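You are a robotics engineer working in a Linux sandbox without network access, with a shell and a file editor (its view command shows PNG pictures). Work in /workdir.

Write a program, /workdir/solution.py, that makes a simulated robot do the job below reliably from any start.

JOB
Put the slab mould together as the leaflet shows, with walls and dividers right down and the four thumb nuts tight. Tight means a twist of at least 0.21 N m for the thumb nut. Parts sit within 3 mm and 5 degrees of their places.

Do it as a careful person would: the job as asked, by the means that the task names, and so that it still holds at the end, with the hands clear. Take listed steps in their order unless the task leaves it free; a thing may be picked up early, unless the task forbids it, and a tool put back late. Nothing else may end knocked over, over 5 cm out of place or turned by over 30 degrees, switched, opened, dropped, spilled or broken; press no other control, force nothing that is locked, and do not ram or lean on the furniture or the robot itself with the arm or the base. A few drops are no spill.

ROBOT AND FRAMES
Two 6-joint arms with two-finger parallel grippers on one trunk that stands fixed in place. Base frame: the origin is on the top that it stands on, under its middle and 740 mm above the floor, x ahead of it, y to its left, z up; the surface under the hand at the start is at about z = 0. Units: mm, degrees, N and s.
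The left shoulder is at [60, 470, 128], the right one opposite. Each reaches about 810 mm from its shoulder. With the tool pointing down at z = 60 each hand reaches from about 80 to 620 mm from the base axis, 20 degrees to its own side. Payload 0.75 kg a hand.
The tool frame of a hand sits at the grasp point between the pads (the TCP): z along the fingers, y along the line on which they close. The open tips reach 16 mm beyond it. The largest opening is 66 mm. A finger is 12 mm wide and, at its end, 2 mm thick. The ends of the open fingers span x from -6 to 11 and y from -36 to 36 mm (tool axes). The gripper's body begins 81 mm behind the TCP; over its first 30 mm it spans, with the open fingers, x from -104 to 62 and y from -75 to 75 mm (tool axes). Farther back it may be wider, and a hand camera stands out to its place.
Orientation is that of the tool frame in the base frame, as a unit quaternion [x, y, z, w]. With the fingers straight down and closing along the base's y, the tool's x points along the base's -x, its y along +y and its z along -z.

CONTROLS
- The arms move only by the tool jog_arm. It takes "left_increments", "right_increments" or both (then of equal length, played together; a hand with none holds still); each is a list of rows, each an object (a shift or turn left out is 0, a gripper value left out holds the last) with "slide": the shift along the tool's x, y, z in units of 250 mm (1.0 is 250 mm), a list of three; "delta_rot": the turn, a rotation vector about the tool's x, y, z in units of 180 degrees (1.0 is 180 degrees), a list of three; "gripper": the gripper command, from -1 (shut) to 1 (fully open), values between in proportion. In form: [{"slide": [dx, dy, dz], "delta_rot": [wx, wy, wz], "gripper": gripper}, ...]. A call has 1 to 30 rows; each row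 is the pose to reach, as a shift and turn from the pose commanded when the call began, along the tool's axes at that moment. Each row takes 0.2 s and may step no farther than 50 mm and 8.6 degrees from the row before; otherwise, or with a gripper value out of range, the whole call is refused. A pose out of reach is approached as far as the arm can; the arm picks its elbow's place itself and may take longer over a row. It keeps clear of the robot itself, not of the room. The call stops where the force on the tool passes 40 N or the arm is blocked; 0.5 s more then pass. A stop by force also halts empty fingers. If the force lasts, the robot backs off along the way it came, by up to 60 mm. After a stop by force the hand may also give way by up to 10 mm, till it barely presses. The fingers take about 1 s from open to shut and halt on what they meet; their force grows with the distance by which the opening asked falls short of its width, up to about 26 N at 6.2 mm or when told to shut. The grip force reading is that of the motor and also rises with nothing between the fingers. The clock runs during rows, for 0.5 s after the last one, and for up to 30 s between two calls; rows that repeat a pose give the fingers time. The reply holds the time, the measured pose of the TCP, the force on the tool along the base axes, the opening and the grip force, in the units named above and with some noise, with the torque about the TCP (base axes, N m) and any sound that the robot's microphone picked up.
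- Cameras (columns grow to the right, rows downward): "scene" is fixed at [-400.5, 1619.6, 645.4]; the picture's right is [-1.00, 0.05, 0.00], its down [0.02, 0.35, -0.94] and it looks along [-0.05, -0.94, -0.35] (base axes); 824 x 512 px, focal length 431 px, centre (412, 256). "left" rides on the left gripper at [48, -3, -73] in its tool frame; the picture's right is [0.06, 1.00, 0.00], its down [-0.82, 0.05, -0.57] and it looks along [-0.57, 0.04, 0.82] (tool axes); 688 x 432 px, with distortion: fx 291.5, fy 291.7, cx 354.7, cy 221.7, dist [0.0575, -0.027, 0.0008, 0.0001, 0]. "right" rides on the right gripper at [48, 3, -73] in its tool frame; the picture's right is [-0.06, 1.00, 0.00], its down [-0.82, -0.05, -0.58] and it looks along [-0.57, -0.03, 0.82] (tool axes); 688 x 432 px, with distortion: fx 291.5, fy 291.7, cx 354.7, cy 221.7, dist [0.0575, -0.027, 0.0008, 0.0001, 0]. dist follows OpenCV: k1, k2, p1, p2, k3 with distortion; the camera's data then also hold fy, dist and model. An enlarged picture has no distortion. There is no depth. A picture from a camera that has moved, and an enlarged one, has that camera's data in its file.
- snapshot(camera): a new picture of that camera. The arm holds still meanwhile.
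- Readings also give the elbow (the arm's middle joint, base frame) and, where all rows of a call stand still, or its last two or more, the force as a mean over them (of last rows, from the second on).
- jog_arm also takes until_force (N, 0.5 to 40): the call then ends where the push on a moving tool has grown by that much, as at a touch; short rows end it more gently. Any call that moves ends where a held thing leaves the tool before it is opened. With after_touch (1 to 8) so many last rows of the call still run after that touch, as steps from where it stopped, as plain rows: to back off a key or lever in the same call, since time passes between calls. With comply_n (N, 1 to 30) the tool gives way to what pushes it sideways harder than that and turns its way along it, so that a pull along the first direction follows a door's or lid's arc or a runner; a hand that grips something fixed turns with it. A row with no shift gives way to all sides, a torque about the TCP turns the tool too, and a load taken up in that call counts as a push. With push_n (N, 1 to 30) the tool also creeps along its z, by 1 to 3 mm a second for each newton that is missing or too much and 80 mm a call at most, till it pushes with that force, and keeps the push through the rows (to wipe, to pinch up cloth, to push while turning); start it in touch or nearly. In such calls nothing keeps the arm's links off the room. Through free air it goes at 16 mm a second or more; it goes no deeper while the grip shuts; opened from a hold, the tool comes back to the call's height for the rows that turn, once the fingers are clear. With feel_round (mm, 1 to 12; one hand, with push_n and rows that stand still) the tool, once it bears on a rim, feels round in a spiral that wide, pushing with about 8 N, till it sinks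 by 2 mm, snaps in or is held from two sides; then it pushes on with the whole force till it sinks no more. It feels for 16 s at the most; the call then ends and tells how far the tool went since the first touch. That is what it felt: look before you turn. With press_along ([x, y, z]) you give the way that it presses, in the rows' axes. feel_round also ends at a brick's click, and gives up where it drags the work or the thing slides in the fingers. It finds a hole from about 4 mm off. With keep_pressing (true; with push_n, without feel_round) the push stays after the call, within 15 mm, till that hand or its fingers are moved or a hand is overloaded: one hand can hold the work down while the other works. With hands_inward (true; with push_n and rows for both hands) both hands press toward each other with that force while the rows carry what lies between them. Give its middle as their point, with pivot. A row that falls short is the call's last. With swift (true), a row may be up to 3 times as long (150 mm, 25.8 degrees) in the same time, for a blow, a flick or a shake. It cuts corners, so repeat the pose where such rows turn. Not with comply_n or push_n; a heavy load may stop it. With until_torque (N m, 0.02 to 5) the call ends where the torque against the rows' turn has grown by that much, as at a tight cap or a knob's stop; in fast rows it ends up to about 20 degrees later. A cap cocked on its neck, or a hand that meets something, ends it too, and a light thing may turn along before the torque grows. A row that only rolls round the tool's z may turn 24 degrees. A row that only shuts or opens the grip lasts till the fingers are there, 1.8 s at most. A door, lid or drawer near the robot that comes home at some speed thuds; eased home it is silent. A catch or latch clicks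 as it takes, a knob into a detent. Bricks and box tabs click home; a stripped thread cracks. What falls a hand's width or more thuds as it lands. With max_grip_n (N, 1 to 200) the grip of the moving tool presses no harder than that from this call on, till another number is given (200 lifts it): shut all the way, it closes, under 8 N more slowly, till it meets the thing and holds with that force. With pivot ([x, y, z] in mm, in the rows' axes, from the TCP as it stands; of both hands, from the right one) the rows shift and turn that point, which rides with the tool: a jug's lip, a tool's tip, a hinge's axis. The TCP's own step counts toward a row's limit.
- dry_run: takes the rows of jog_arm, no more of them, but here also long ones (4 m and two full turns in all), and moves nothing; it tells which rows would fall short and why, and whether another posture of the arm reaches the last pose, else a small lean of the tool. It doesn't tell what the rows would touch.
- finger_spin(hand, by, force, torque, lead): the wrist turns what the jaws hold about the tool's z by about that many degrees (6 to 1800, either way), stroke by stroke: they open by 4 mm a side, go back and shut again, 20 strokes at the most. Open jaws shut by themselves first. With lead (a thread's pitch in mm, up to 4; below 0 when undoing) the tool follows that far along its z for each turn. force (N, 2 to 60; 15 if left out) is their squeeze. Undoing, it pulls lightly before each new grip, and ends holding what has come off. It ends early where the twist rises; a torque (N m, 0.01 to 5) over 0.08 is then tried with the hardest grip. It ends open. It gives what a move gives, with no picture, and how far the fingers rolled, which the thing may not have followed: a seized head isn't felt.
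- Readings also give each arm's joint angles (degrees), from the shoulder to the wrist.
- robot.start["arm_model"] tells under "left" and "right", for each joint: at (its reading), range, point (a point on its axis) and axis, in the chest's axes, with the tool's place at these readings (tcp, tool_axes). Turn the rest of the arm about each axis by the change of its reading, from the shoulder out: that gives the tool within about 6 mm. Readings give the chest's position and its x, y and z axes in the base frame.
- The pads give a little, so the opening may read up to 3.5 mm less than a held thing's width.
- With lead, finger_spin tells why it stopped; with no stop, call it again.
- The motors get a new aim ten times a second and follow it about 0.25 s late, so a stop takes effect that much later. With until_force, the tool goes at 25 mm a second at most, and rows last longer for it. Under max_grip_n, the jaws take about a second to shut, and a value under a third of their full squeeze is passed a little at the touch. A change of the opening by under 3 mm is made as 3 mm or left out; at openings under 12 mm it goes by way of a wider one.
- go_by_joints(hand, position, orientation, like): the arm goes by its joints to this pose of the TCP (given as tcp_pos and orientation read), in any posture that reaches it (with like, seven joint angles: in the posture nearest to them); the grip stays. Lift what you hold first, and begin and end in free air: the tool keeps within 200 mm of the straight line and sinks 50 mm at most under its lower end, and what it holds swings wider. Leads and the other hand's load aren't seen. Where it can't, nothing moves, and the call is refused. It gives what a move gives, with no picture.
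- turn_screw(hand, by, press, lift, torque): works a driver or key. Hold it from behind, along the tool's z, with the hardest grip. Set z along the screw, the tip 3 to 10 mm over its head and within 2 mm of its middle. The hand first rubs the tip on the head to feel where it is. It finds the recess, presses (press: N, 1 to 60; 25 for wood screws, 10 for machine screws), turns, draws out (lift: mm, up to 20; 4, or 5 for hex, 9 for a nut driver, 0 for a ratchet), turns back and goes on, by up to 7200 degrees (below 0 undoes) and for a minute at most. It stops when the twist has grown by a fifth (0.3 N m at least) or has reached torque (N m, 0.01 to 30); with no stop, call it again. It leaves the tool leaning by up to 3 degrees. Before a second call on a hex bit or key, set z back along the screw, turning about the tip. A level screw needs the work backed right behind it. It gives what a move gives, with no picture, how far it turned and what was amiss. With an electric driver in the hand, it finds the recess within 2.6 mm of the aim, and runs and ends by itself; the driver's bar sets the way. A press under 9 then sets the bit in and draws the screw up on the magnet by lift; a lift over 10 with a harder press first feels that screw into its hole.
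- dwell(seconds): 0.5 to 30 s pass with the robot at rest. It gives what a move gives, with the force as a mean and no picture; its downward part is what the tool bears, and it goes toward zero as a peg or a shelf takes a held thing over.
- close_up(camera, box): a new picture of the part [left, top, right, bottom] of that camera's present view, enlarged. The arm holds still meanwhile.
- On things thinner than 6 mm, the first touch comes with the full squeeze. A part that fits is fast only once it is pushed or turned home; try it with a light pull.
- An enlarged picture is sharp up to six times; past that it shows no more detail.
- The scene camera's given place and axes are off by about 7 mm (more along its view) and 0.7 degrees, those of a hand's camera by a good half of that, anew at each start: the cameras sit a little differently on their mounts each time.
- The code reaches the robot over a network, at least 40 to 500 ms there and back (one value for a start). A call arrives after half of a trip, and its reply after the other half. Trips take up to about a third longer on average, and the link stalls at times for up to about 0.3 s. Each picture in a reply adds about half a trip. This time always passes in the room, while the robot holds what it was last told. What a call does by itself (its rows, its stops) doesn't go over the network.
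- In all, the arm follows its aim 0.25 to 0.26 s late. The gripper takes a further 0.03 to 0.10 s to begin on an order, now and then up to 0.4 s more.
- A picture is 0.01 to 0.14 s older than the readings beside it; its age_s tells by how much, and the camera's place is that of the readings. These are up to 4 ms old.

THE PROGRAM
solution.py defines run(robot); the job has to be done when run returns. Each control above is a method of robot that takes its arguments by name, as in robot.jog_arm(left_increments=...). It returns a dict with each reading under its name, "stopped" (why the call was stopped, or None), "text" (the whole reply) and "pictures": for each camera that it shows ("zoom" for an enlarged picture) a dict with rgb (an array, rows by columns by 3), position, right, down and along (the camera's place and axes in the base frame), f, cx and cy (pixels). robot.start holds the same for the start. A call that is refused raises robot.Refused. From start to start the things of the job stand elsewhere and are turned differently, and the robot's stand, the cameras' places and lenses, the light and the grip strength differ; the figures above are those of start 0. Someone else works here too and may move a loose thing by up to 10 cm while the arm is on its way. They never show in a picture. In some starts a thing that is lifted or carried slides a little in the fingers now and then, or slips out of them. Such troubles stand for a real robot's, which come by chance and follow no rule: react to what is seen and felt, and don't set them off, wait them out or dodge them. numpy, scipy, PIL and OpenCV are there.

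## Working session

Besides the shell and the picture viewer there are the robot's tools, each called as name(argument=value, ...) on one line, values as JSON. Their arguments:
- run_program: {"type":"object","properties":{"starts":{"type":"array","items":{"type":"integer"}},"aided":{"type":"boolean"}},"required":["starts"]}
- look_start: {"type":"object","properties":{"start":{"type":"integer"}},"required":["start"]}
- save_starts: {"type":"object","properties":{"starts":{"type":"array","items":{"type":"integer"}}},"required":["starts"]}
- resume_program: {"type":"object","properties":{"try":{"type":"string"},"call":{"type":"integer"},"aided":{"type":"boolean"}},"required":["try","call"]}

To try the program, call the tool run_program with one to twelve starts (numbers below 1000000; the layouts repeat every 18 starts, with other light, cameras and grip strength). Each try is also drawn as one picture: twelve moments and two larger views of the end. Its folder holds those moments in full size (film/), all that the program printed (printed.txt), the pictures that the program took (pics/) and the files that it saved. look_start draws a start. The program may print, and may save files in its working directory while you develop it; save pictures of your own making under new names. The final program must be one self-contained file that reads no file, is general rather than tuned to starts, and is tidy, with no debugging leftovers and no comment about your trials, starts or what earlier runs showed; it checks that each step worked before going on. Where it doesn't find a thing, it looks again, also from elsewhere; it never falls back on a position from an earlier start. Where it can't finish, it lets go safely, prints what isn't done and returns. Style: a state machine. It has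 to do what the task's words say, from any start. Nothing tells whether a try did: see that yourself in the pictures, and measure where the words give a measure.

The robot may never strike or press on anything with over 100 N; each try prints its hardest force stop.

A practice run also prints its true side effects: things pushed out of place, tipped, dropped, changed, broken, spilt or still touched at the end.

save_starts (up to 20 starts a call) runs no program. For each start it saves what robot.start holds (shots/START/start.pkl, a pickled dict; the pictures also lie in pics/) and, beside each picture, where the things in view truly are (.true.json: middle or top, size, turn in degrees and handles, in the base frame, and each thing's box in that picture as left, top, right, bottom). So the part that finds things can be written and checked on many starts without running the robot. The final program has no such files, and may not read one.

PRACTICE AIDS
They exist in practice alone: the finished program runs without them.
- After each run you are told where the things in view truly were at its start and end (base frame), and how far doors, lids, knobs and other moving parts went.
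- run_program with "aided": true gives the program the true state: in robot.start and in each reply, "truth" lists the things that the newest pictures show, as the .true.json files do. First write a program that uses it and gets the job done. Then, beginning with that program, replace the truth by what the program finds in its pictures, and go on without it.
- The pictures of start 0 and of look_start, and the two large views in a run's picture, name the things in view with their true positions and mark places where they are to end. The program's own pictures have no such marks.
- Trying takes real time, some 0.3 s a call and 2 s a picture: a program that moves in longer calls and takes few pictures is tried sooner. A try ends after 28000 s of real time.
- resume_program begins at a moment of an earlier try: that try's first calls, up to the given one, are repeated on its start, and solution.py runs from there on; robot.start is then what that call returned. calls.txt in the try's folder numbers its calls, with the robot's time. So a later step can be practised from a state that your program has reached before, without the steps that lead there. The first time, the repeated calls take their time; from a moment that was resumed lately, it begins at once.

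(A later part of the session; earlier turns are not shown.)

```bash
cd /workdir && cat src/f_room.py src/g_cell.py
```

```text
# ---------------------------------------------------------------------------- getting about

CRUISE = 92.0
MAST_RADIUS = 35.0


class Room:
    """What the arms have to keep clear of, and how they get from pose to pose."""

    def __init__(self, robot):
        self.arms = [Arm(robot, side) for side in ("left", "right")]
        self.arms[1].partner, self.arms[0].partner = self.arms
        self.leaflet = None

    def gap(self, balls, others=None):
        """How far these balls stay from the mast, the leaflet and the other balls."""
        centres = balls[:, :3]
        gaps = norm(centres[:, :2], axis=1) - MAST_RADIUS
        if self.leaflet is not None:
            x, y, z = apply(inv(self.leaflet), centres).T
            gaps = np.minimum(gaps, np.max([0.589 * z - 0.808 * x, abs(y) - 215, z - 270], axis=0))
        if others is not None:
            apart = norm(centres[:, None] - others[:, :3], axis=2) - others[:, 3]
            gaps = np.minimum(gaps, apart.min(axis=1) - 10)
        return (gaps - balls[:, 3]).min()

    @staticmethod
    def lowest(balls):
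        return (balls[:, 2] - balls[:, 3]).min()

    def aloft(self, arm, frame, load=None):
        """The pose straight above this one at which the arm clears all that stands on the table."""
        return raised(frame, max(CRUISE + 2 - self.lowest(arm.balls(frame, load)), 0))

    def way(self, arm, start, goal, others):
        """Poses that lead from start to goal clear of everything, or None."""
        margin = min(15, self.gap(arm.balls(start), others) - 3, self.gap(arm.balls(goal)) - 3)
        hump = arm.links.route(start, goal)
        hump = raised(hump[len(hump) // 2], 50)
        out, back = arm.tucked(start), arm.tucked(goal)
        for stops in ([], [hump], [back], [out], [raised(start, 60), raised(goal, 60)], [out, back],
                      [raised(start, 40), out, back, raised(goal, 40)], [out, arm.park, back]):
            if all(np.isfinite(arm.links.strain(stop)) for stop in stops):
                stops = [start, *stops, goal]
                way = [frame for a, b in zip(stops, stops[1:]) for frame in arm.links.route(a, b)]
                if all(self.gap(balls, others) > margin and self.lowest(balls) > CRUISE - 4
                       for balls in map(arm.balls, way)):
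                    return way
        return None

    def rise(self, arm):
        """Lifts the hand clear; where straight up is out of reach, it leans toward its parking pose."""
        high = self.aloft(arm, arm.pose)
        if high[2, 3] > arm.pose[2, 3] + 1:
            lean = difference(arm.park, high)
            goals = (self.aloft(arm, nudged(high, share * lean)) for share in np.arange(0, 1, 0.05))
            arm.line(next((goal for goal in goals if arm.links.allows(arm.links.joints(goal), 1)), arm.park))

    def travel(self, arm, goal, opening=None):
        """Up, across and down to the goal; the other arm makes room if it has to and is free."""
        end, other = self.aloft(arm, goal), arm.partner
        if not arm.links.allows(arm.links.joints(end), 1):
            raise Trouble(f"a pose is out of the {arm.side} arm's reach")
        self.rise(arm)
        if arm.adrift:
            arm.realign()
        start = self.aloft(arm, arm.pose)
        way = self.way(arm, start, end, other.balls(other.pose))
        if way is None and not other.load and norm(difference(other.pose, other.park)) > 30:
            self.travel(other, other.park)
            way = self.way(arm, start, end, other.balls(other.pose))
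        if way is None:
            raise Blocked(f"the {arm.side} arm's way is blocked")
        arm.follow(way, opening)
        if end[2, 3] > goal[2, 3] + 1:
            arm.line(goal)

    def put_back(self, arm):
        """Lowers what the hand holds to where it was taken from, as far as it goes, and lets go of it."""
        hand, foot = arm.load.source, apply(arm.load.grip, -Z * arm.load.shape.size[2] / 2)
        with suppress(Trouble):
            entry = raised(hand, 12 * (arm.load.shape in PLATES))
            self.travel(arm, arm.before_dip(entry, foot, 12))
            arm.steer(entry, foot, arm.load.shape.size[0] / 2)
            arm.dip(entry, foot)
            for _ in range(3):
                if arm.line(hand, step=2.5, free=False, until_force=TOUCH) and (arm.pose - hand)[2, 3] < 5:
                    break
                arm.wiggle(apply(arm.pose, foot), 2.5, arm.load.shape.size[0] / 2)
        arm.grip(arm.opening + 18)
        arm.load = None

    def viewpoints(self, arm, target, yaw, elevation, distances, off_axis, others=None):
        """The poses at these distances from which the arm can look at a point, each with its strain."""
        for distance in distances:
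            frame = arm.viewpoint(target, yaw, elevation, distance, off_axis)
            strain = arm.links.strain(frame)
            if strain < 12:
                balls = arm.balls(frame)
                if self.lowest(balls) > CRUISE + 2 and self.gap(balls, others) > 25:
                    yield strain, frame

    def face(self, arm, target, yaw, elevation, distance, off_axis=20):
        """Brings the camera as near as it can to this bearing, elevation and distance from a point."""
        choices = []
        for turn, tilt, scale in itertools.product((0, 20, -20, 45, -45, 80, -80), (0, 12, -12), (1, 0.85, 1.2)):
            cost = (turn / 25) ** 2 + (tilt / 10) ** 2 + (scale != 1)
            found = self.viewpoints(arm, target, yaw + turn, elevation + tilt, [distance * scale], off_axis)
            choices += [(cost + strain, frame) for strain, frame in found]
        for _, frame in sorted(choices, key=first)[:8]:
            with suppress(Blocked):
                return self.travel(arm, frame, FULL_OPENING)
        raise Trouble(f"the {arm.side} arm has no place to look from")


# ---------------------------------------------------------------------------- the first look round

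SHARED_GROUND = np.array([270.0, 15.0, 0.0])


def survey_base(room, arm, base, sightings):
    """Looks at the base from three sides, and calibrates the arm's camera and joints by it."""
    middle, own = SHARED_GROUND + FLOOR * Z, []
    for yaw, elevation, distance in ((-65, 58, 370), (-25, 66, 300), (-110, 56, 310), (-70, 42, 320), (-45, 50, 380)):
        room.face(arm, middle, arm.sign * yaw, elevation, distance, off_axis=16)
        own.append(Sighting(arm, arm.look(), base))
        if len(own) in (1, 3):
            arm.eye = arm.nominal_eye
            calibrate_eye(arm, [sighting.view for sighting in own])
        if not any(sighting.support > CONFIRMED for sighting in sightings + own):
            views = [sighting.reckoned() for sighting in own]
            base.pose = best_place(views, [base_probe()], SHARED_GROUND, 170, range(0, 180, 5))
        middle = apply(base.pose, Z * FLOOR)
        own[-1].match(12, 4, 60)
        calibrate(sightings + own)
        if len(own) >= 3:
            for sighting in own:
                sighting.match(4, 1, 24)
            if sum(sighting.support > CONFIRMED for sighting in own) >= 3:
                return own
    raise Trouble(f"the {arm.side} hand does not see the base")


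def survey_leaflet(sightings, base):
    """The pose of the leaflet, which stands behind the base in the pictures of it."""
    views = [sighting.reckoned() for sighting in sightings if sighting.body is base]
    coarse = best_place(views, [leaflet_probe()], base.pose[:2, 3] + (250, 0), 130, range(-12, 13, 4))
    leaflet = Body(coarse, LEAFLET)
    fit = Fit(views, [leaflet], {leaflet: standing(coarse, 9, 3)}).run(24)
    return flattened(leaflet.pose) if fit.support(leaflet, least=40) > 0.5 else coarse


def survey_stand(room, arm):
    """Finds the stand on the arm's side; gives its sightings."""
    ground, facing = SHARED_GROUND + (30, 300 * arm.sign, 0), 90 + 90 * arm.sign
    middle, stand, own = ground + 40 * Z, stand_body(np.eye(4)), []
    for yaw, elevation, distance in ((10, 75, 350), (100, 58, 290), (50, 66, 260), (-50, 66, 280), (150, 60, 320)):
        room.face(arm, middle, arm.sign * yaw, elevation, distance, off_axis=16)
        own.append(Sighting(arm, arm.look(), stand))
        views = [sighting.reckoned() for sighting in own]
        stand.pose = closest_place(views, STAND_PROBES, flat_pose(*ground, facing), 190)
        middle = apply(stand.pose, (0, 10, 40))
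        if len(own) >= 3:
            for sighting in own:
                sighting.match(8, 2, 40)
            if sum(sighting.support > CONFIRMED for sighting in own) >= 2:
                return own
    raise Trouble(f"the {arm.side} hand does not see its stand")


def survey(room):
    """Calibrates both arms and finds the leaflet; gives the pose of the base and of each arm's stand."""
    base, stands, sightings = Body(np.eye(4), BASE), {}, []
    for arm in room.arms:
        room.travel(arm, arm.park, FULL_OPENING)
    for arm in room.arms:
        sightings += survey_base(room, arm, base, sightings)
        room.leaflet = survey_leaflet(sightings, base)
        sightings += survey_stand(room, arm)
        stands[arm] = sightings[-1].body
        calibrate(sightings)
    for sighting in sightings:
        sighting.match(2, 0.5, 14)
    calibrate(sightings)
    room.leaflet = survey_leaflet(sightings, base)
    return base.pose, {arm: stand.pose for arm, stand in stands.items()}


def search_for(room, arm, body, probes):
    """Looks round, from several sides, for a thing that somebody has moved."""
    old, views = body.pose, []
    for yaw, elevation, distance in ((-50, 68, 360), (-100, 58, 340), (0, 62, 340), (60, 64, 320)):
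        room.face(arm, old[:3, 3] + 30 * Z, arm.sign * yaw, elevation, distance, off_axis=16)
        views.append(arm.look())
        body.pose = closest_place(views, probes, old, 140)
        fit = Fit(views, [body], {body: standing(body.pose, 14, 4)}).run(48).run(18)
        if fit.support(body, least=60) > CONFIRMED:
            return flattened(body.pose)
    body.pose = old
    raise Trouble("a thing that was moved cannot be found")


class Stand:
    """A stand and the plates that are still in it."""

    def __init__(self, frame):
        self.body, self.dropped = stand_body(frame), None

    def pose_of(self, shape):
        return self.body.pose @ dict(self.body.parts)[shape]

    def holds(self, shape):
        return shape in dict(self.body.parts)

    def give(self, shape):
        self.body.parts = [part for part in self.body.parts if part[0] is not shape]

    def take_back(self, shape):
        self.body.parts = [part for part in stand_body(None).parts if part[0] is shape or self.holds(part[0])]
        self.dropped = shape

    def match(self, view, shape, frame, shift, turn, reach):
        """The (support, pose) of a plate that is fitted to a view, within these deviations from a pose."""
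        plate, rest = Body(frame, shape), Body(self.body.pose)
        rest.parts = [part for part in self.body.parts if part[0] is not shape]
        fit = Fit([view], [plate], {plate: spread_of(frame, shift, turn, axes=frame[:3, :3])}, [rest]).run(reach)
        return fit.support(plate, least=25), plate.pose

    def match_askew(self, view, shape):
        """The best match for a plate that has dropped back: it may lean, or have one end on top of a block."""
        foot, matches = pose(-Z * shape.size[2] / 2), []
        for along, (lean, swing) in itertools.product((0, 9, -9), ((0, 0), (8, 0), (-8, 0), (0, 8), (0, -8))):
            frame = self.pose_of(shape) @ foot @ pose((along, 0, abs(swing)), rot((lean, swing, 0))) @ inv(foot)
            matches.append(self.match(view, shape, frame, (4, 3, 1.5), (3, 1.5, 1.5), 30))
        return max(matches, key=first)

    def locate(self, view, shape, slack):
        """The pose of a plate as this view shows it."""
        body, old = self.body, self.body.pose
        if shape is self.dropped:
            support, frame = self.match_askew(view, shape)
        else:
            reach = np.clip(view.span(self.pose_of(shape)[:3, 3], slack), 12, 70)
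            Fit([view], [body], {body: standing(old, slack / 3, slack / 8)}).run(reach)
            support, frame = self.match(view, shape, self.pose_of(shape), (1.5, 0.5, 0.3), (0.5, 0.2, 0.3), 12)
        if support < CONFIRMED - 0.1:
            body.pose = old
            raise Lost(f"the {shape.name} is not where it was")
        body.pose = flattened(body.pose)
        return frame

    def search(self, room, arm):
        probes = [probe for shape, probe in zip((LONG_DIVIDER, SHORT_DIVIDER), STAND_PROBES) if self.holds(shape)]
        self.body.pose = search_for(room, arm, self.body, probes)
```

```bash
cd /workdir && cat src/h_mould.py src/i_place.py
```

```text
# ---------------------------------------------------------------------------- the mould

@dataclass(eq=False)
class Slot:
    """A part's place in the mould's frame; entries are the levels at which its foot meets something."""
    shape: Shape
    pose: np.ndarray
    entries: tuple
    half_span: float

    def ends(self, frame=None):
        """The two points of the part's foot that have to find their grooves or studs."""
        foot = [(s * self.half_span, 0, -self.shape.size[2] / 2) for s in (-1, 1)]
        return apply(self.pose if frame is None else frame, foot)


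def slot_pair(shape, x, y, yaw, entries, half_span):
    height = FLOOR + shape.size[2] / 2
    return [Slot(shape, flat_pose(s * x, s * y, height, yaw + 90 - 90 * s), entries, half_span) for s in (1, -1)]


PLATE_STEPS = (slot_pair(SIDE_WALL, 0, 75.7, 180, (STUD_TOP,), 119.4),
               slot_pair(END_WALL, 103.7, 0, 90, (WALL_TOP,), 71),
               slot_pair(LONG_DIVIDER, 0, 23, 0, (WALL_TOP,), 101),
               slot_pair(SHORT_DIVIDER, 33, 0, 90, (STUD_TOP, WALL_TOP), 71))
NUT_SLOTS = [Slot(NUT, pose((x, y, WALL_TOP + 9)), (STUD_TOP,), 0) for x, y, _ in STUDS]
HALF_TURN = flat_pose(0, 0, 0, 180)


class MouldMoved(Lost):
    """The mould is not where it was."""


class Mould:
    """The base and the parts on it; their poses are kept in the base's own frame."""

    def __init__(self, frame):
        self.pose, self.base, self.parts = frame, Body(np.eye(4), BASE), {}

    @property
    def bodies(self):
        return [self.base, *self.parts.values()]

    def target(self, slot):
        """Where a part has to go, given how the walls that take it really stand."""
        ends = slot.ends()
        for end in ends:
            for other, body in self.parts.items():
                local = apply(inv(other.pose), end + 45 * Z)
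                if other.shape in WALLS and other is not slot and all(abs(local) < other.shape.size / 2):
                    end[:2] = apply(body.pose, local)[:2]
        if not slot.half_span:
            return slot.pose
        return flat_pose(*ends.mean(axis=0)[:2], slot.pose[2, 3], heading(ends[1] - ends[0]))

    def register(self, view, blockers=(), slack=9.0):
        """Takes a view into the mould's frame by the mould's edges; the mould's own pose follows."""
        reckoned, best = view.pose, (0, None)
        for reach in (slack, 3 * slack):
            view.pose = inv(self.pose) @ reckoned
            spread = spread_of(view.pose, (reach / 3, reach / 3, 1), (0.3, 0.3, reach / 9), about=np.zeros(3))
            fit = Fit([view], self.bodies, {view: spread + spread_of(view.pose, 1, 0.2)}, blockers)
            fit.run(min(view.span(np.zeros(3), reach), 70))
            best = max(best, (fit.support(*self.bodies, least=40), view.pose), key=first)
            if best[0] > 0.8:
                break
        if best[0] < CONFIRMED - 0.1:
            view.pose = reckoned
            raise MouldMoved("the mould is not where it was")
        view.pose = best[1]
        seen = reckoned @ inv(view.pose)
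        if norm(difference(seen, self.pose)[[0, 1, 5]] * (1, 1, 2.5)) > 5:
            self.pose = flattened(seen)

    def relocate(self, view, blockers=()):
        """Registers a view, and takes the mould's pose as the arm that took the view sees it."""
        reckoned = view.pose
        self.register(view, blockers)
        self.pose = flattened(reckoned @ inv(view.pose))

    def sight(self, room, arm, point):
        """Relocates the mould by a look at it near one of its points."""
        target = apply(self.pose, point * (0.7, 0.7, 0) + 40 * Z)
        room.face(arm, target, heading(target - arm.links.shoulder), 62, 270, off_axis=17)
        self.relocate(arm.look())

    def drag(self, room, arm, stud, shift):
        """Draws the bare base over the table by a stud."""
        self.sight(room, arm, stud)
        pinch = apply(self.pose, stud - 40 * Z)
        hands = [pose(pinch - axes @ PINCH, axes) for axes in (hand_axes(heading(shift) + s) for s in (90, -90))]
        hand = min(hands, key=lambda frame: arm.links.strain(frame) + max(20 - room.gap(arm.links.balls(frame)), 0))
        room.travel(arm, hand, 40)
        try:
            arm.grip(0)
            if not 2 < arm.opening < 9:
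                raise MouldMoved("the stud is not between the fingers")
            arm.line(pose(shift + 4 * unit(shift)) @ hand, step=5, free=False)
            arm.relax()
        finally:
            arm.grip(40)
        self.pose = dragged(self.pose, stud, (arm.pose - hand)[:3, 3] * (1, 1, 0))
        self.sight(room, arm, stud)

    def search(self, room, arm):
        whole = Body(self.pose)
        whole.parts = [(body.parts[0][0], body.pose) for body in self.bodies]
        self.pose = search_for(room, arm, whole, [base_probe()])

    def measure(self, views, part, spread, reach, blockers=()):
        """Fits a part to views that are in the mould's frame; gives the share of its edges they confirm."""
        others = [body for body in self.bodies if body is not part]
        expected = part.pose
        reach = min(max(view.span(expected[:3, 3], reach) for view in views), 80)
        Fit(views, [part], {part: spread}, [*others, *blockers]).run(max(reach, 8))
        free = {view: spread_of(view.pose, 1.5, 0.3) for view in views}
        free.update({body: spread_of(body.pose, (0.3, 0.3, 0.03), (0.1, 0.1, 0.15)) for body in others[1:]})
        seats = {body: body.seat for body in others[1:]}
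        fit = Fit(views, [*others, part], {**free, part: spread}, blockers, {**seats, part: expected})
        return fit.refine((2.0, 1.5, 1.0)).support(part)

    def add(self, slot, part):
        """Takes a part as seated, as near to its measured pose as the play of its fit allows."""
        yaw = heading(part.pose[:3, 0])
        if slot.half_span:
            yaw += 0.7 * wrap(heading(slot.pose[:3, 0]) - yaw, 180)
        shift = np.clip(part.pose[:2, 3] - slot.pose[:2, 3], -1, 1) / 2
        part.pose = part.seat = flat_pose(*slot.pose[:2, 3] + shift, slot.pose[2, 3], yaw)
        self.parts[slot] = part


def watch_poses(room, holder, mould, slot, hands):
    """Two poses, well apart, from which the other hand sees a slot past the holder's hand."""
    watcher = holder.partner
    others = np.vstack([holder.balls(hand) for hand in hands])
    entry = slot.entries[0]
    marks = [(x + dx, y + dy, z) for x, y, _ in slot.ends() for dx in (-14, 14) for dy in (-14, 14)
             for z in (entry - 45, entry - 10, entry + 5, entry + 30)]
    marks = apply(mould.pose, marks)
    blockers = [holder.blocker(hand) for hand in hands]
    distances = (270, 320, 370) if slot.half_span else (210, 280)
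    middle, choices = marks.mean(axis=0), []
    for yaw, elevation in itertools.product(range(0, 360, 15), (32, 42, 52)):
        options = []
        for off_axis in (13, 21):
            for strain, frame in room.viewpoints(watcher, middle, yaw, elevation, distances, off_axis, others):
                lens = watcher.lens_at(frame)
                seen = lens.shows(lens.project(marks), 8) & ~hidden(marks, lens.pose[:3, 3], blockers)
                sight = middle - lens.pose[:3, 3]
                cost = 0.3 * strain + 14 * (1 - seen.mean()) + norm(sight) / 130 + (frame[0, 3] < 60)
                options.append((cost, sight, watcher.links.joints(frame), frame))
        choices += sorted(options, key=first)[:1]
    reachable = (choice for choice in sorted(choices, key=first) if room.way(watcher, watcher.park, choice[3], others))
    choices = list(itertools.islice(reachable, 24))
    if not choices:
        raise Trouble(f"the {watcher.side} hand has no place to watch from")

    def pair_cost(pair):
        costs, sights, joints, _ = zip(*pair)
        return sum(costs) + (max(65 - angle_between(*sights), 0) / 15) ** 2 + abs(joints[0] - joints[1]).max() / 150

    pairs = sorted(itertools.combinations_with_replacement(choices, 2), key=pair_cost)
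    for (*_, near), (*_, far) in pairs[:40]:
        way = room.way(watcher, near, far, others)
        if way and len(way) < 30 and room.way(watcher, far, near, others):
            return [near, far]
    return [choices[0][3]] * 2


def plate_grips(shape):
    """The ways to pinch a plate at its upper edge, each with its cost; light ones also off their middle."""
    aside = {END_WALL: 42, LONG_DIVIDER: 14, SHORT_DIVIDER: 46}.get(shape, 0)
    for yaw, pitch, x in itertools.product((0, 180), (0, 10, -10, 20, -18, 32, 42), {0, aside, -aside}):
        axes = hand_axes(yaw, pitch)
        pinch = turn_z(yaw) @ (x + pitch / 10, 0, shape.size[2] / 2 - (13 if pitch < 25 else 9))
        yield (pitch / 14) ** 2 + abs(x) / 8 + 5 * (pitch > 40), inv(pose(pinch - axes @ PINCH, axes))


def reach_cost(room, arm, frame, load):
    """How hard it is for an arm to hold a load at this pose of the load, and high above it."""
    hand = frame @ inv(load.grip)
    cost = arm.links.strain(hand)
    if np.isfinite(cost):
        cost += arm.links.strain(room.aloft(arm, hand, load))
        cost += max(15 - room.gap(arm.links.balls(hand)), 0) ** 2 / 10
    return cost


def plan_plate(room, arm, source, slot, mould, turns=None):
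    """The cheapest (cost, load, turn of the plate in its slot) for taking a plate from source to slot."""
    plans = [(np.inf, None, None)]
    turns = turns or [np.eye(4)] + [HALF_TURN] * (slot.shape not in WALLS)
    for cost, grip in plate_grips(slot.shape):
        load = Load(slot.shape, grip)
        cost += reach_cost(room, arm, source, load)
        for turn in turns:
            plans.append((cost + reach_cost(room, arm, mould.pose @ slot.pose @ turn, load), load, turn))
    return min(plans, key=first)


def pinch_plate(arm, shape, plate, grip):
    """Brings the fingers down on both sides of an upright plate and shuts them."""
    hand, opening = plate @ inv(grip), shape.size[1] + 20
    arm.line(raised(hand, 28), step=5, opening=opening)
    if arm.line(hand, step=5, free=False, until_force=TOUCH):
        arm.grip(0)
    if not arm.holds(shape):
        arm.grip(opening)
        raise Lost(f"the {shape.name} is not between the fingers")
    arm.load = Load(shape, inv(arm.pose) @ plate, arm.pose)


def stud_cost(arm, stud):
    """Grows slowly with a point's distance from the shoulder, and fast toward the end of the arm's reach."""
    distance = norm(stud[:2] - arm.links.shoulder[:2])
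    return max(distance - 535, 0) ** 2 / 100 + distance / 5000


def awkwardness(room, frame):
    """How badly the base lies for the arms: about 0 if its studs and slots are easy to reach."""
    studs = apply(frame, STUDS)
    left, right = (np.array([stud_cost(arm, stud) for stud in studs]) for arm in room.arms)
    cost = right.sum() + np.sort(left - right)[:2].sum()
    for arm, pair in itertools.product(room.arms, PLATE_STEPS[2:]):
        cost += 2 * min(stud_cost(arm, apply(frame @ slot.pose, X * lean)) for slot in pair for lean in (90, -90))
    return cost + np.sum(np.maximum(150 - norm(studs[:, :2], axis=1), 0) ** 2) / 200


def dragged(frame, stud, shift):
    """Where the base comes to lie when it is dragged by one stud."""
    for _ in range(4):
        lever = frame[:3, :3] @ (stud * (1, 1, 0))
        turn = np.cross(lever, shift / 4) / (lever @ lever + 90 ** 2)
        frame = nudged(frame, np.r_[shift / 4 - np.cross(turn, lever), turn / DEG])
    return frame


def plan_drag(room, frame, origin, obstacles):
    """The (arm, stud, shift) that brings the base best within reach, or None if it lies well enough."""
    best = (awkwardness(room, frame) - 2.5, None)
    outline = np.array([(x, y, 0) for x in np.linspace(-140, 140, 9) for y in np.linspace(-95, 95, 7)])

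    def crowding(place):
        points = apply(place, outline)
        gaps = [norm(points[:, :2], axis=1) - 66]
        gaps += [norm(np.maximum(abs(apply(inv(at), points)[:, :2]) - half, 0), axis=1) for at, half in obstacles]
        return np.array([gap.min() for gap in gaps])

    least_gaps = np.minimum(crowding(frame) - 1, 15)
    for stud, length, way in itertools.product(STUDS, (15, 25, 35, 45, 55), range(0, 360, 20)):
        shift = turn_z(way) @ X * length
        after, start = dragged(frame, stud, shift), apply(frame, stud)
        moved = difference(after, origin)
        cost = awkwardness(room, after) + length / 30
        if cost < best[0] and norm(moved[:3]) < 39 and abs(moved[5]) < 18 and np.all(crowding(after) >= least_gaps):
            arm = min(room.arms, key=lambda arm: norm(start[:2] - arm.links.shoulder[:2]))
            if stud_cost(arm, start) + stud_cost(arm, start + shift) < 2 and norm(start[:2]) > 110:
                best = (cost, (arm, stud, shift))
    return best[1]


# ---------------------------------------------------------------------------- setting a part in

OUTWARD = {SIDE_WALL: 0.5, END_WALL: 0.4}


class Placement:
    """One hand sets a part into its slot while the other hand watches."""

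    least_support = CONFIRMED - 0.04

    def __init__(self, room, mould, arm, slot, turn):
        self.room, self.mould, self.arm, self.slot, self.turn = room, mould, arm, slot, turn
        self.watcher, self.part, self.stations = arm.partner, Body(slot.pose, slot.shape), None
        self.half_height, self.lever, self.measured = slot.shape.size[2] / 2, max(slot.half_span, 8), False

    @property
    def foot(self):
        """The middle of the part's foot in the tool frame."""
        return apply(self.arm.load.grip, -Z * self.half_height)

    def hand_for(self, level, outward=0.0):
        """The hand's pose that holds the part over its place with its foot at this level."""
        goal = at_height(self.mould.target(self.slot), level + self.half_height) @ pose(-Y * outward)
        return self.mould.pose @ goal @ self.turn @ inv(self.arm.load.grip)

    def miss(self):
        """Per end of the part: how far it is along and across its place, and its level."""
        target = self.mould.target(self.slot)
        ends = self.slot.ends(self.part.pose @ self.turn)
        return np.c_[((ends - self.slot.ends(target)) @ target[:3, :3])[:, :2], ends[:, 2]]

    def plan_watch(self):
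        hands = [self.hand_for(level) for level in (self.slot.entries[0] + 8, self.slot.pose[2, 3] - self.half_height)]
        hands.append(self.room.aloft(self.arm, hands[0]))
        self.stations = watch_poses(self.room, self.arm, self.mould, self.slot, hands)

    def views(self, count):
        """Pictures from the watcher's two stations (or the one where it is), in the mould's frame."""
        views = []
        if not self.stations:
            self.stations = watch_poses(self.room, self.arm, self.mould, self.slot, [self.arm.pose])
        for index in range(count):
            if index:
                self.stations.reverse()
            if norm(difference(self.watcher.pose, self.stations[0])) > 15:
                self.room.travel(self.watcher, self.stations[0])
            self.expect()
            corners = self.slot.shape.corners(10)
            points = [apply(self.part.pose, corners), apply(self.slot.pose, corners + np.sign(corners) * (8, 40, 0))]
            views.append(self.watcher.look(apply(self.mould.pose, np.vstack(points)), most=3.5))
            self.mould.register(views[-1], [self.part, self.hand()])
        self.expect()
        return views

    def expect(self):
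        if self.arm.load:
            self.part.pose = inv(self.mould.pose) @ self.arm.pose @ self.arm.load.grip

    def hand(self):
        return self.arm.blocker(inv(self.mould.pose) @ self.arm.pose)

    def locate(self, count):
        """Fits the part to fresh views, ever farther from where it is expected; tells whether it was seen."""
        views, expected = self.views(count), self.part.pose
        pinch = apply(inv(self.mould.pose) @ self.arm.pose, PINCH) if self.arm.load else expected[:3, 3]
        across = 1.5 if count > 1 or not self.measured else 0.4
        for slide, swing in ((2, 1), (5, 4), (10, 12)):
            shift, turn = (slide, across, slide), (across / 2, swing, across / 2)
            spread = spread_of(expected, shift, turn, pinch, expected[:3, :3])
            self.support = self.mould.measure(views, self.part, spread, 3 * slide + 2 * swing, [self.hand()])
            if self.support > self.least_support:
                return True
            self.part.pose = expected
        return False

    def observe(self, count):
        """Measures where the part is in the mould, and by that how it lies in the fingers."""
        arm, shape = self.arm, self.slot.shape
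        if arm.load and not arm.holds(shape):
            raise Slipped(f"the {shape.name} is no longer between the fingers")
        if not self.locate(count) and not self.locate(2):
            raise Lost(f"the {shape.name} is not seen where it should be")
        self.measured = True
        if arm.load:
            arm.load.grip = inv(arm.pose) @ self.mould.pose @ self.part.pose
        return self.miss()

    def bring(self):
        """Carries the part over its place and measures it there."""
        self.plan_watch()
        try:
            self.room.travel(self.watcher, self.stations[0], FULL_OPENING)
        except Blocked:
            self.room.travel(self.watcher, self.watcher.park, FULL_OPENING)
        self.room.travel(self.arm, self.room.aloft(self.arm, self.hand_for(self.slot.entries[0] + 12)))
        self.observe(1)

    def aim(self):
        """Holds the part a little above its entry, measures it from two sides and lines it up."""
        arm, level = self.arm, self.slot.entries[0]
        for attempt in range(6):
            hover = arm.before_dip(self.hand_for(level), self.foot, 9)
            way = difference(hover @ pose(self.foot), arm.pose @ pose(self.foot))
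            slack = 1 if attempt < 3 else 1.9
            if attempt and max(norm(way[:2]) / 3, way[2] / 3.5, -way[2] / 5, norm(way[3:5]) / 1.2) < slack:
                return arm.steer(self.hand_for(level), self.foot, self.lever)
            arm.line(*([raised(arm.pose, way[2])] if way[2] > 4 else []), hover, step=5)
            arm.relax()
            self.observe(2)
        raise Trouble(f"the {self.slot.shape.name} cannot be lined up")

    def sink(self, level):
        """Presses the part lightly past this level, wiggling it if it catches; tells whether both ends went in."""
        arm = self.arm
        for depth, radius in ((6, 0), (7, 1.5), (8, 2.5)):
            arm.line(self.hand_for(level - depth), step=2.5, free=False)
            if radius:
                arm.wiggle(apply(arm.pose, self.foot), radius, self.lever)
            miss = self.observe(1)
            if abs(miss[:, :2]).max() > 5.5:
                return False
            if miss[:, 2].max() < level - 3:
                return True
        return False

    def enter(self):
        """Lowers the part into its grooves or onto its studs; tells whether it went in."""
        self.arm.dip(self.hand_for(self.slot.entries[0] - 2), self.foot)
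        return all(self.sink(level) for level in self.slot.entries)

    def lower(self):
        """Makes sure that both ends follow, then lowers the part; tells whether it is down far enough to let go.

        If a finger comes to bear on a wall near the end, the part has to slide the rest of the way by itself.
        """
        arm, outward = self.arm, OUTWARD.get(self.slot.shape, 0)
        if not self.sink(self.slot.entries[-1] - 7):
            return False
        for push, slack in ((1.5, 1.2), (4, 2), (5, 2.5), (8, 3)):
            arm.line(self.hand_for(FLOOR - push, outward), step=5, free=False, until_force=TOUCH)
            if push > 4:
                arm.wiggle(apply(arm.pose, self.foot), 1.0, self.lever)
            miss = self.observe(1)
            if miss[:, 2].max() < FLOOR + slack:
                return True
        return miss[:, 2].max() < FLOOR + 24 and abs(miss[:, :2]).max() < 4

    def over_slot(self):
        """Whether the part was last seen right over or in its place."""
        return self.measured and abs(self.miss()[:, :2]).max() < 8

    def let_go(self):
        """Opens the fingers and draws the hand up."""
        arm = self.arm
        arm.grip(self.slot.shape.size[1] + 16)
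        arm.load, self.part.pose = None, self.mould.target(self.slot) @ self.turn
        arm.line(self.room.aloft(arm, raised(arm.pose, 25)))

    def seated(self):
        """Measures the part that stands by itself; tells whether it is in its place and right down."""
        miss = self.observe(2)
        return abs(miss[:, :2]).max() < 2.8 and abs(miss[:, 2].mean() - FLOOR) < 1.5 and miss[:, 2].max() < FLOOR + 2.5
```

```bash
cd /workdir && cat src/j_nuts.py
```

```text
# ---------------------------------------------------------------------------- finding the nuts

def nut_axes(tilt, yaw):
    """The axes of a nut whose flat face is tilted from the top toward this heading."""
    return turn_z(yaw) @ turn_y(tilt)


def tilt_of(frame):
    return angle_between(frame[:3, 2], Z)


def rest_height(tilt):
    """How high a nut's middle lies above its lowest point."""
    return max(r * np.sin(tilt * DEG) - z * np.cos(tilt * DEG) for r, z in ((9.5, -9), (13.5, -2), (13.5, 9)))


NUT_ATTITUDES = [nut_axes(tilt, yaw) for tilt, step in ((0, 360), (20, 45), (42, 20), (58, 15), (74, 15), (90, 12),
                                                         (112, 20), (134, 20), (156, 36), (180, 360))
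                 for yaw in range(0, 360, step)]
NUT_CONFIRMED = 0.55


def disc(size):
    return cv2.getStructuringElement(cv2.MORPH_ELLIPSE, (size, size))


def dark_spots(view, centre, span):
    """The points on the table that are darker than what lies round them, the darkest first."""
    grid = np.arange(-span, span + 1, 2.0)
    points = np.stack(np.broadcast_arrays(centre[0] + grid[:, None], centre[1] + grid, 15.0), axis=2)
    pixels = view.project(points.reshape(-1, 3))
    shown = view.shows(pixels).reshape(len(grid), -1)
    level = np.log(view.colours(pixels.reshape(len(grid), -1, 2)).max(axis=2) + 10) * shown
    depth = cv2.morphologyEx(level, cv2.MORPH_BLACKHAT, disc(25)) * shown
    depth = cv2.GaussianBlur(cv2.morphologyEx(depth, cv2.MORPH_OPEN, disc(9)), (0, 0), 3.5)
    peaks = (depth == cv2.dilate(depth, disc(15))) & (depth > 0.15)
    return points[peaks][np.argsort(-depth[peaks])]


def looks_black(view, point):
    """Whether a nut's breadth round a point is colourless, and darker than what lies round it."""
    angles = np.linspace(0, 2 * np.pi, 24, endpoint=False)
    ring = np.c_[np.cos(angles), np.sin(angles)] * view.span(point, 1)
    colours = view.colours(view.project(point) + np.multiply.outer((4, 8, 21), ring)) + 10
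    inner, outer = np.median(colours[:2], axis=(0, 1)), np.median(colours[2].max(axis=1))
    return outer > 1.12 * inner.max() and inner.min() > 0.78 * inner.max()


class EdgeMaps:
    """A picture's edges round some points, sorted by their direction, for trying many outlines there."""

    DIRECTIONS = 12

    def __init__(self, view, points):
        self.view, self.middle = view, points.mean(axis=0)
        centre = view.project(self.middle)[0]
        shifts = np.clip(np.round(view.project(points) - centre), -150, 150).astype(int)
        self.reach = abs(shifts).max()
        self.shifts, half = shifts + self.reach, self.reach + int(view.span(self.middle, 34))
        self.corner = np.round(centre) - half
        grid = np.moveaxis(np.mgrid[:2 * half, :2 * half][::-1], 0, 2) + self.corner
        image, shown = view.colours(grid), view.shows(grid.reshape(-1, 2)).reshape(2 * half, -1)
        slopes = np.stack([cv2.Sobel(image, cv2.CV_32F, dx, 1 - dx) / 8 for dx in (1, 0)], axis=3)
        slopes /= np.sqrt(image.mean(axis=2) / 128 + 0.1)[..., None, None]
        self.maps = []
        for angle in np.arange(self.DIRECTIONS) * np.pi / self.DIRECTIONS:
            u, v = np.float32([np.cos(angle), np.sin(angle)])
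            across, along = (norm(slopes[..., 0] * a + slopes[..., 1] * b, axis=2) for a, b in ((u, v), (-v, u)))
            beside = [cv2.warpAffine(across, np.array([[1, 0, s * u], [0, 1, s * v]]), across.shape) for s in (1, -1)]
            strength = np.maximum(across - 1.5 * along, 0) * (across >= np.maximum(*beside))
            worth = cv2.GaussianBlur(cv2.dilate(strength ** 2 / (strength ** 2 + 16), disc(3)), (0, 0), 0.7)
            self.maps.append((worth - 0.3) * shown)

    def scores(self, axes):
        """For each of the points: how well the edges of a nut that lies there with these axes match."""
        nut, size = Body(pose(self.middle, axes), NUT), 2 * self.reach + 1
        trace = Trace(self.view, nut, [nut], 1, 3)
        if not trace.count:
            return np.zeros(len(self.shifts))
        kinds = np.round(np.arctan2(*trace.normals.T[::-1]) / np.pi * self.DIRECTIONS).astype(int) % self.DIRECTIONS
        starts = np.clip(np.round(trace.pixels - self.corner).astype(int) - self.reach, 0, len(self.maps[0]) - size)
        total = sum(self.maps[kind][v:v + size, u:u + size] for kind, (u, v) in zip(kinds, starts))
        return cv2.dilate(total, disc(5))[self.shifts[:, 1], self.shifts[:, 0]] / self.view.span(self.middle, 1)


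def match_nut(views, centre, reach, levels, attitudes):
    """The (score, pose) of the nut near a point that explains the views best."""
    grid = np.linspace(-reach, reach, int(2 * reach) + 1)
    points = np.stack(np.meshgrid(centre[0] + grid, centre[1] + grid, levels), axis=3).reshape(-1, 3)
    maps, best = [EdgeMaps(view, points) for view in views], (-np.inf, None)
    for axes in attitudes:
        scores = sum(edges.scores(axes) for edges in maps) / len(maps)
        best = max(best, (scores.max(), pose(points[scores.argmax()], axes)), key=first)
    return best


def read_nut(views, centre):
    """The pose of the nut that two views show near a point."""
    levels = np.arange(7, 28, 1.5)
    centre = match_nut(views, centre, 18, levels, NUT_ATTITUDES[::3] + NUT_ATTITUDES[-1:])[1][:3, 3]
    score, frame = match_nut(views, centre, 11, levels, NUT_ATTITUDES)
    nut = Body(frame, NUT)
    free = {view: spread_of(view.pose, 0.7, 0.01) for view in views}
    fit = Fit(views, [nut], {nut: spread_of(frame, 1.5, 6), **free}).refine((3, 2, 1.5, 1))
    if score < 7 or fit.support(nut, least=50) < NUT_CONFIRMED:
        raise Lost("no nut is seen there")
    tilt = tilt_of(nut.pose)
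    tilt = 0 if tilt < 8 else 180 if tilt > 165 else tilt
    x, y, z = nut.pose[:3, 3]
    rest = rest_height(tilt) + np.array([0, STAND_TOP])
    z = min([*rest[abs(rest - z) < 3.5], z], key=lambda level: level == z)
    return pose((x, y, z), nut_axes(tilt, heading(nut.pose[:3, 2]) if tilt % 180 else 0))


def follow_nut(view, frame, reach):
    """The pose of a nut of known attitude and height, as this view shows it."""
    score, frame = match_nut([view], frame[:3, 3], reach, [frame[2, 3]], [frame[:3, :3]])
    nut = Body(frame, NUT)
    if score < 5:
        raise Lost("the nut is not where it was")
    Fit([view], [nut], {nut: spread_of(frame, (1, 1, 0.05), 1.0)}).refine((3, 2, 1.5))
    return pose(nut.pose[:3, 3], frame[:3, :3])


# ---------------------------------------------------------------------------- handling the nuts

KNOB = np.array([0, 0, 3.5])
NUT_OPENING = 48.0
AXIAL_PINCH, LEANING_PINCH = np.array([0, 0, 12.0]), np.array([3.0, 0, 13.0])
PITCHES = (-45, -30, -15, 0, 15, 30, 40, 48)
TRAY_SPOTS = (-25, 25, 60)


def hand_marks():
    """Points (x, y, z, wanted clearance) on the outside of the half-open hand."""
    rings = [((-2, 8.5), (0, 2), 16, 3), ((-6, 10.5), (1, 7), 4, 4), ((-11, 13), (2, 13), -10, 5),
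             ((-24, 24), (6, 32), -45, 10), ((-22, 22), (51,), -81, 18), ((40, 62), (-4,), -66, 20),
             ((62,), (-4,), -92, 20), ((-104, -60), (6,), -97, 20), ((-104,), (6,), -135, 20)]
    return np.array([(x, side * (NUT_OPENING / 2 + y), z, room) for xs, ys, z, room in rings
                     for x in xs for y in ys for side in (1, -1)])


HAND_MARKS = hand_marks()


class NutYard:
    """One arm's side of the table: finds the nuts there, stands them upright and picks them up."""

    def __init__(self, room, mould, arm, stand):
        self.room, self.mould, self.arm, self.tray = room, mould, arm, stand.body.pose
        self.spots = np.zeros((0, 3))

    def bearing(self, point):
        return heading(point - self.arm.links.shoulder)

    def lookouts(self, hint):
        """Points to look at, each with the turn of the look: where a nut was last known to be, then all round."""
        side = self.arm.sign
        marks = [(0, -115, 90), (0, -115, -90), (0, -115, 0), (110, -150, 60), (-110, -120, -90), (0, -230, 90),
                 (0, 60, -60), (140, 60, 0), (-130, 60, -90), (0, 150, 30), (0, -115, 150)]
        lookouts = [(apply(self.tray, (-side * x, y, 10)), side * turn) for x, y, turn in marks]
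        if hint is not None:
            lookouts[:0] = [(np.r_[hint[:2], 10], side * turn) for turn in (45, -70)]
        return lookouts + [(apply(self.mould.pose, stud * (1.3, 1.6, 0.1)), 0) for stud in STUDS]

    def candidates(self, view, point):
        """The points round a point at which a view seems to show a nut, the likeliest first."""
        spots = dark_spots(view, point, 190)
        spots = spots[box_gaps(spots, self.mould.pose, MOULD_BOXES[1:]) > 0]
        spots = [spot for spot in spots if self.room.gap(np.r_[spot, 0][None]) > 10][:8]
        matches = [match_nut([view], spot, 13, [13.5, 21], NUT_ATTITUDES) for spot in spots]
        return [frame[:3, 3] for score, frame in sorted(matches, key=first, reverse=True)
                if score > 6 and looks_black(view, frame[:3, 3])]

    def search(self, hint=None):
        """The pose of the first nut that is found, or None."""
        tried = []
        for point, turn in self.lookouts(hint):
            with suppress(Trouble):
                self.room.face(self.arm, point, self.bearing(point) + turn, 64, 300, off_axis=16)
                for place in self.candidates(self.arm.look(), point):
                    if sum(norm(place - other) < 15 for other in tried) < 2:
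                        with suppress(Trouble):
                            return self.examine(place, len(tried) % 2)
                        tried.append(place)
        return None

    def examine(self, point, steep=False):
        """The pose of the nut near a point, from two sides; notes what else lies round it."""
        views, bearing = [], self.bearing(point)
        nearer = np.copysign(60, wrap(heading(-self.arm.pose[:3, 0]) - bearing))
        for turn in (nearer, -nearer):
            self.room.face(self.arm, point, bearing + turn + 30 * steep, 66 if steep else 56, 235, off_axis=16)
            views.append(self.arm.look(point + NUT.corners(30), most=2.0))
        nut = read_nut(views, point)
        spots = np.vstack([dark_spots(view, point, 130) for view in views])
        self.spots = spots[norm(spots - nut[:3, 3], axis=1) > 30]
        return nut

    def crowding(self, hand):
        """The cost of having the hand at this pose: by the arm's strain, and by how near it comes to things."""
        links = self.arm.links
        cost = links.strain(hand)
        if not np.isfinite(cost):
            return cost
        marks, wanted, balls = apply(hand, HAND_MARKS[:, :3]), HAND_MARKS[:, 3], links.balls(hand)
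        radius = norm(marks[:, :2] - links.shoulder[:2], axis=1)
        gaps = np.min([box_gaps(marks, self.tray, STAND_BOXES), box_gaps(marks, self.mould.pose, MOULD_BOXES),
                       marks[:, 2], radius - 62, np.maximum(radius - 100, marks[:, 2] - 25)], axis=0)
        outward = np.maximum(apply(inv(self.tray), marks)[:, 1] + 185, marks[:, 2] - 40)
        unsure = np.c_[norm(marks[:, None] - self.spots, axis=2) - 18, outward].min(axis=1)
        cost += 8 * np.max((1 - gaps / wanted).clip(0)) ** 2 + 2 * np.max((1 - unsure / wanted).clip(0, 1.5))
        body = np.min(box_gaps(balls[3:, :3], self.mould.pose, MOULD_BOXES) - balls[3:, 3])
        cost += max(18 - min(self.room.gap(balls), body), 0) ** 2 / 10
        return cost + links.strain(self.room.aloft(self.arm, hand))

    def grips(self, nut, pitches, pinch):
        """The (cost, hand pose) of each way to take a nut across its knob."""
        tilt, knob = tilt_of(nut), apply(nut, KNOB)
        knob[2] = max(knob[2], nut[2, 3] - rest_height(tilt) + 7.3)
        yaws = heading(nut[:3, 2]) + np.array([0, 180]) if tilt % 180 else range(0, 360, 15)
        for yaw, pitch in itertools.product(yaws, pitches):
            axes = hand_axes(yaw, pitch)
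            hand = pose(knob - axes @ pinch, axes)
            yield self.crowding(hand) + (pitch / 60) ** 2 + (self.arm.links.joints(hand)[5] / 170) ** 2, hand

    def tray_places(self):
        """The (cost, hand pose, spot) of each way to set a nut down between the blocks of the stand."""
        for y, yaw, pitch in itertools.product(TRAY_SPOTS, (90, -90), PITCHES):
            axes = self.tray[:3, :3] @ hand_axes(yaw, pitch)
            hand = pose(apply(self.tray, (0, y, STAND_TOP + 13)) - axes @ LEANING_PINCH, axes)
            yield self.crowding(hand) + (pitch / 60) ** 2, hand, y

    def turns(self, nut, places):
        """Each pair of a grip and a place, with its cost and the nut's pose at the end."""
        for (cost, hand), (more, place, y) in itertools.product(self.grips(nut, PITCHES, LEANING_PINCH), places):
            yield cost + more, hand, place, y, place @ inv(hand) @ nut

    def plan_turn(self, nut):
        """The hand's poses for taking a nut and setting it down upright, or so that one more turn rights it."""
        places, sequels, plans = list(self.tray_places()), {}, []
        for y, facing in itertools.product(TRAY_SPOTS, (True, False)):
            sideways = self.tray @ pose((0, y, STAND_TOP + rest_height(90)), nut_axes(90, 90 if facing else -90))
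            sequels[y, facing] = min(cost + (tilt_of(end) / 9) ** 2 for cost, *_, end in self.turns(sideways, places))
        for cost, hand, place, y, end in self.turns(nut, places):
            tilt, sequel = tilt_of(end), sequels[y, end[:3, 2] @ self.tray[:3, 1] > 0]
            cost += min((tilt / 9) ** 2, ((tilt - 90) / 9) ** 2 + 8 + sequel, ((tilt - 180) / 9) ** 2 + 30)
            plans.append((cost, hand, raised(place, STAND_TOP + rest_height(tilt) - 0.5 - end[2, 3])))
        return self.best(plans)

    @staticmethod
    def best(plans):
        cost, *plan = min(plans, key=first)
        if cost > 60:
            raise Trouble("there is no way to take hold of the nut")
        return plan

    def take(self, nut, hand, exact):
        """Closes in on a nut under the hand's own camera, grips it and lifts it."""
        arm, grip = self.arm, inv(hand) @ nut
        knob = apply(grip, KNOB)
        self.room.travel(arm, raised(hand, 45), NUT_OPENING)
        nut = follow_nut(arm.look(), nut, 12)
        for _ in range(3):
            hover = arm.before_dip(nut @ inv(grip), knob, 9)
            way = difference(hover @ pose(knob), arm.pose @ pose(knob))
            if norm(way[:2]) < 2.5 and -5 < way[2] < 4:
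                break
            arm.line(hover, step=5)
            arm.relax()
            nut = follow_nut(arm.look(), nut, 6)
        if exact:
            arm.steer(nut @ inv(grip), knob, 5)
        arm.dip(nut @ inv(grip), knob)
        nut = follow_nut(arm.look(), nut, 6)
        arm.grip(0)
        if not arm.holds(NUT):
            arm.grip(NUT_OPENING)
            raise Lost("the nut is not between the fingers")
        arm.load = Load(NUT, inv(arm.pose) @ nut, arm.pose)
        arm.load.grip[1, 3] = 0
        self.room.rise(arm)

    def turn(self, nut):
        """Sets a nut down on the tray, tipped toward upright; tells where."""
        arm, (hand, place) = self.arm, self.plan_turn(nut)
        self.take(nut, hand, exact=False)
        goal = place @ inv(hand) @ nut
        place = pose(goal[:3, 3] - place[:3, :3] @ arm.load.grip[:3, 3], place[:3, :3])
        self.room.travel(arm, raised(place, 25))
        if not arm.line(arm.before_dip(place, LEANING_PINCH, 9), step=5, free=False, until_force=TOUCH):
            raise Trouble("something is in the way where the nut was to be set down")
        arm.dip(place, LEANING_PINCH)
        point = (arm.pose @ arm.load.grip)[:3, 3]
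        arm.grip(NUT_OPENING)
        arm.load = None
        self.room.rise(arm)
        return point

    def pick(self, nut):
        """Takes an upright nut on the axis about which the hand rolls."""
        self.take(nut, *self.best(self.grips(nut, [0], AXIAL_PINCH)), exact=True)


# ---------------------------------------------------------------------------- screwing a nut on

THREAD_TOP, THREAD_PITCH = 76.0, 1.0
TWIST_WANTED, TWIST_NEEDED = 0.33, 0.26


class NutGone(Lost):
    """A nut is no longer on its stud."""


def roll_room(room, arm, point):
    """The upright hand's pose at a point from which it can roll farthest clockwise, and how far."""
    others, best, run = arm.partner.balls(arm.partner.park), [], []
    for roll in range(-150, 151, 10):
        hand = pose(point, hand_axes(heading(point - arm.links.shoulder) - roll))
        free = np.isfinite(arm.links.strain(hand)) and room.gap(arm.links.balls(hand), others) > 8
        run = run + [hand] if free else []
        best = max(best, run, key=len)
    if len(best) < 7:
        raise Trouble(f"the {arm.side} hand has no room at the stud")
    return best[0], 10 * len(best) - 10


class NutPlacement(Placement):
    """Sets a nut on its stud and screws it down, stroke by stroke."""

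    least_support = NUT_CONFIRMED - 0.1

    def __init__(self, room, mould, arm, slot):
        hand, self.sweep = roll_room(room, arm, apply(mould.pose, slot.pose[:3, 3] + 20 * Z))
        turn = flat_pose(0, 0, 0, heading((inv(mould.pose) @ hand @ arm.load.grip)[:3, 0]))
        super().__init__(room, mould, arm, slot, turn)
        self.turned, self.first_roll, self.drags, self.twist = 0.0, None, [0.05], 0.0

    @property
    def rolled(self):
        """How far the hand is into its stroke."""
        return (self.arm.q[5] - self.first_roll) * self.arm.links.mirror

    def stroke(self):
        """Turns the gripped nut as far as the hand has room; tells whether the twist rose on the way."""
        before = self.rolled
        free = self.arm.roll(self.sweep - before, step=8, until_torque=0.12)
        self.turned += self.rolled - before
        if free:
            self.drags.append(self.arm.torque[2])
        return not free

    def catch_thread(self):
        """Sends the watcher away and presses the nut lightly on the thread."""
        arm = self.arm
        self.room.travel(self.watcher, self.watcher.park)
        arm.relax()
        arm.dip(raised(arm.pose, -2), self.foot)
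        self.part.pose, self.first_roll, arm.load = arm.pose @ arm.load.grip, arm.q[5], None

    def off_centre(self, level):
        """Rolls the open hand back; two pictures on the way tell how far the nut is from its axis."""
        arm, offsets, turns = self.arm, [], []
        for roll in (min(self.sweep, 180), 0):
            arm.roll(roll - self.rolled)
            self.part.pose = follow_nut(arm.look(), pose((*self.part.pose[:2, 3], level)), 8)
            offsets.append(complex(*self.part.pose[:2, 3] - apply(arm.pose, AXIAL_PINCH)[:2]))
            turns.append(np.exp(-1j * self.rolled * DEG))
        offset = (offsets[0] * turns[1] - offsets[1] * turns[0]) / (turns[1] - turns[0])
        return np.array([offset.real, offset.imag])

    def regrip(self):
        """Opens, rolls back, centres the hand on the nut and grips again."""
        arm = self.arm
        arm.grip(NUT_OPENING)
        level = max(THREAD_TOP - THREAD_PITCH * self.turned / 360, WALL_TOP) + self.half_height
        offset, pinch = self.off_centre(level), apply(arm.pose, AXIAL_PINCH)
        knob, axes = np.r_[pinch[:2] + offset, level + KNOB[2]], hand_axes(heading(-arm.pose[:3, 0]))
        hand = pose(knob - axes @ AXIAL_PINCH, axes)
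        too_low = knob[2] - pinch[2] > 2.5
        if too_low or norm(offset) > 4:
            arm.line(raised(hand, 10), arm.before_dip(hand, AXIAL_PINCH, 5), step=5)
        if too_low or norm(offset) > 1.5:
            arm.steer(hand, AXIAL_PINCH, self.lever, within=0.6)
        if (arm.pose - hand)[2, 3] > 1:
            arm.dip(hand, AXIAL_PINCH)
        arm.grip(23)
        if not arm.holds(NUT):
            raise Lost("the nut is not between the fingers")

    def tighten(self):
        """Twists the nut in small steps with the hardest grip, and notes the twist beyond the wrist's own drag."""
        arm, self.twist = self.arm, 0.0
        arm.grip(0)
        for _ in range(12):
            arm.roll(2.5)
            self.twist = max(self.twist, arm.torque[2] - np.median(self.drags))
            if self.twist > TWIST_WANTED:
                break

    def inspect(self):
        """Draws the hand up and measures how far the nut stands above the wall."""
        arm, mould = self.arm, self.mould
        arm.grip(NUT_OPENING)
        stud = apply(mould.pose, self.slot.pose[:3, 3])
        for turn in (0, 50, -50):
            self.room.face(arm, stud - 15 * Z, heading(stud - arm.links.shoulder) + turn, 45, 230, off_axis=17)
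            view, self.part.pose = arm.look(stud + NUT.corners(50), most=2.0), self.slot.pose
            mould.relocate(view, [self.part])
            if mould.measure([view], self.part, spread_of(self.part.pose, (0.2, 0.2, 3), 0.5), 9) > self.least_support:
                return self.miss()[0, 2] - WALL_TOP
        raise NutGone("the nut is not on its stud")

    def come_back(self, height):
        """Brings the open hand round a nut that stands this far above the wall."""
        arm, self.part.pose = self.arm, self.mould.pose @ raised(self.slot.pose, height)
        hand, self.sweep = roll_room(self.room, arm, apply(self.part.pose, KNOB) + AXIAL_PINCH + 8 * Z)
        self.room.travel(arm, hand, NUT_OPENING)
        self.turned, self.first_roll = 360 * (THREAD_TOP - WALL_TOP - height) / THREAD_PITCH, arm.q[5]
```

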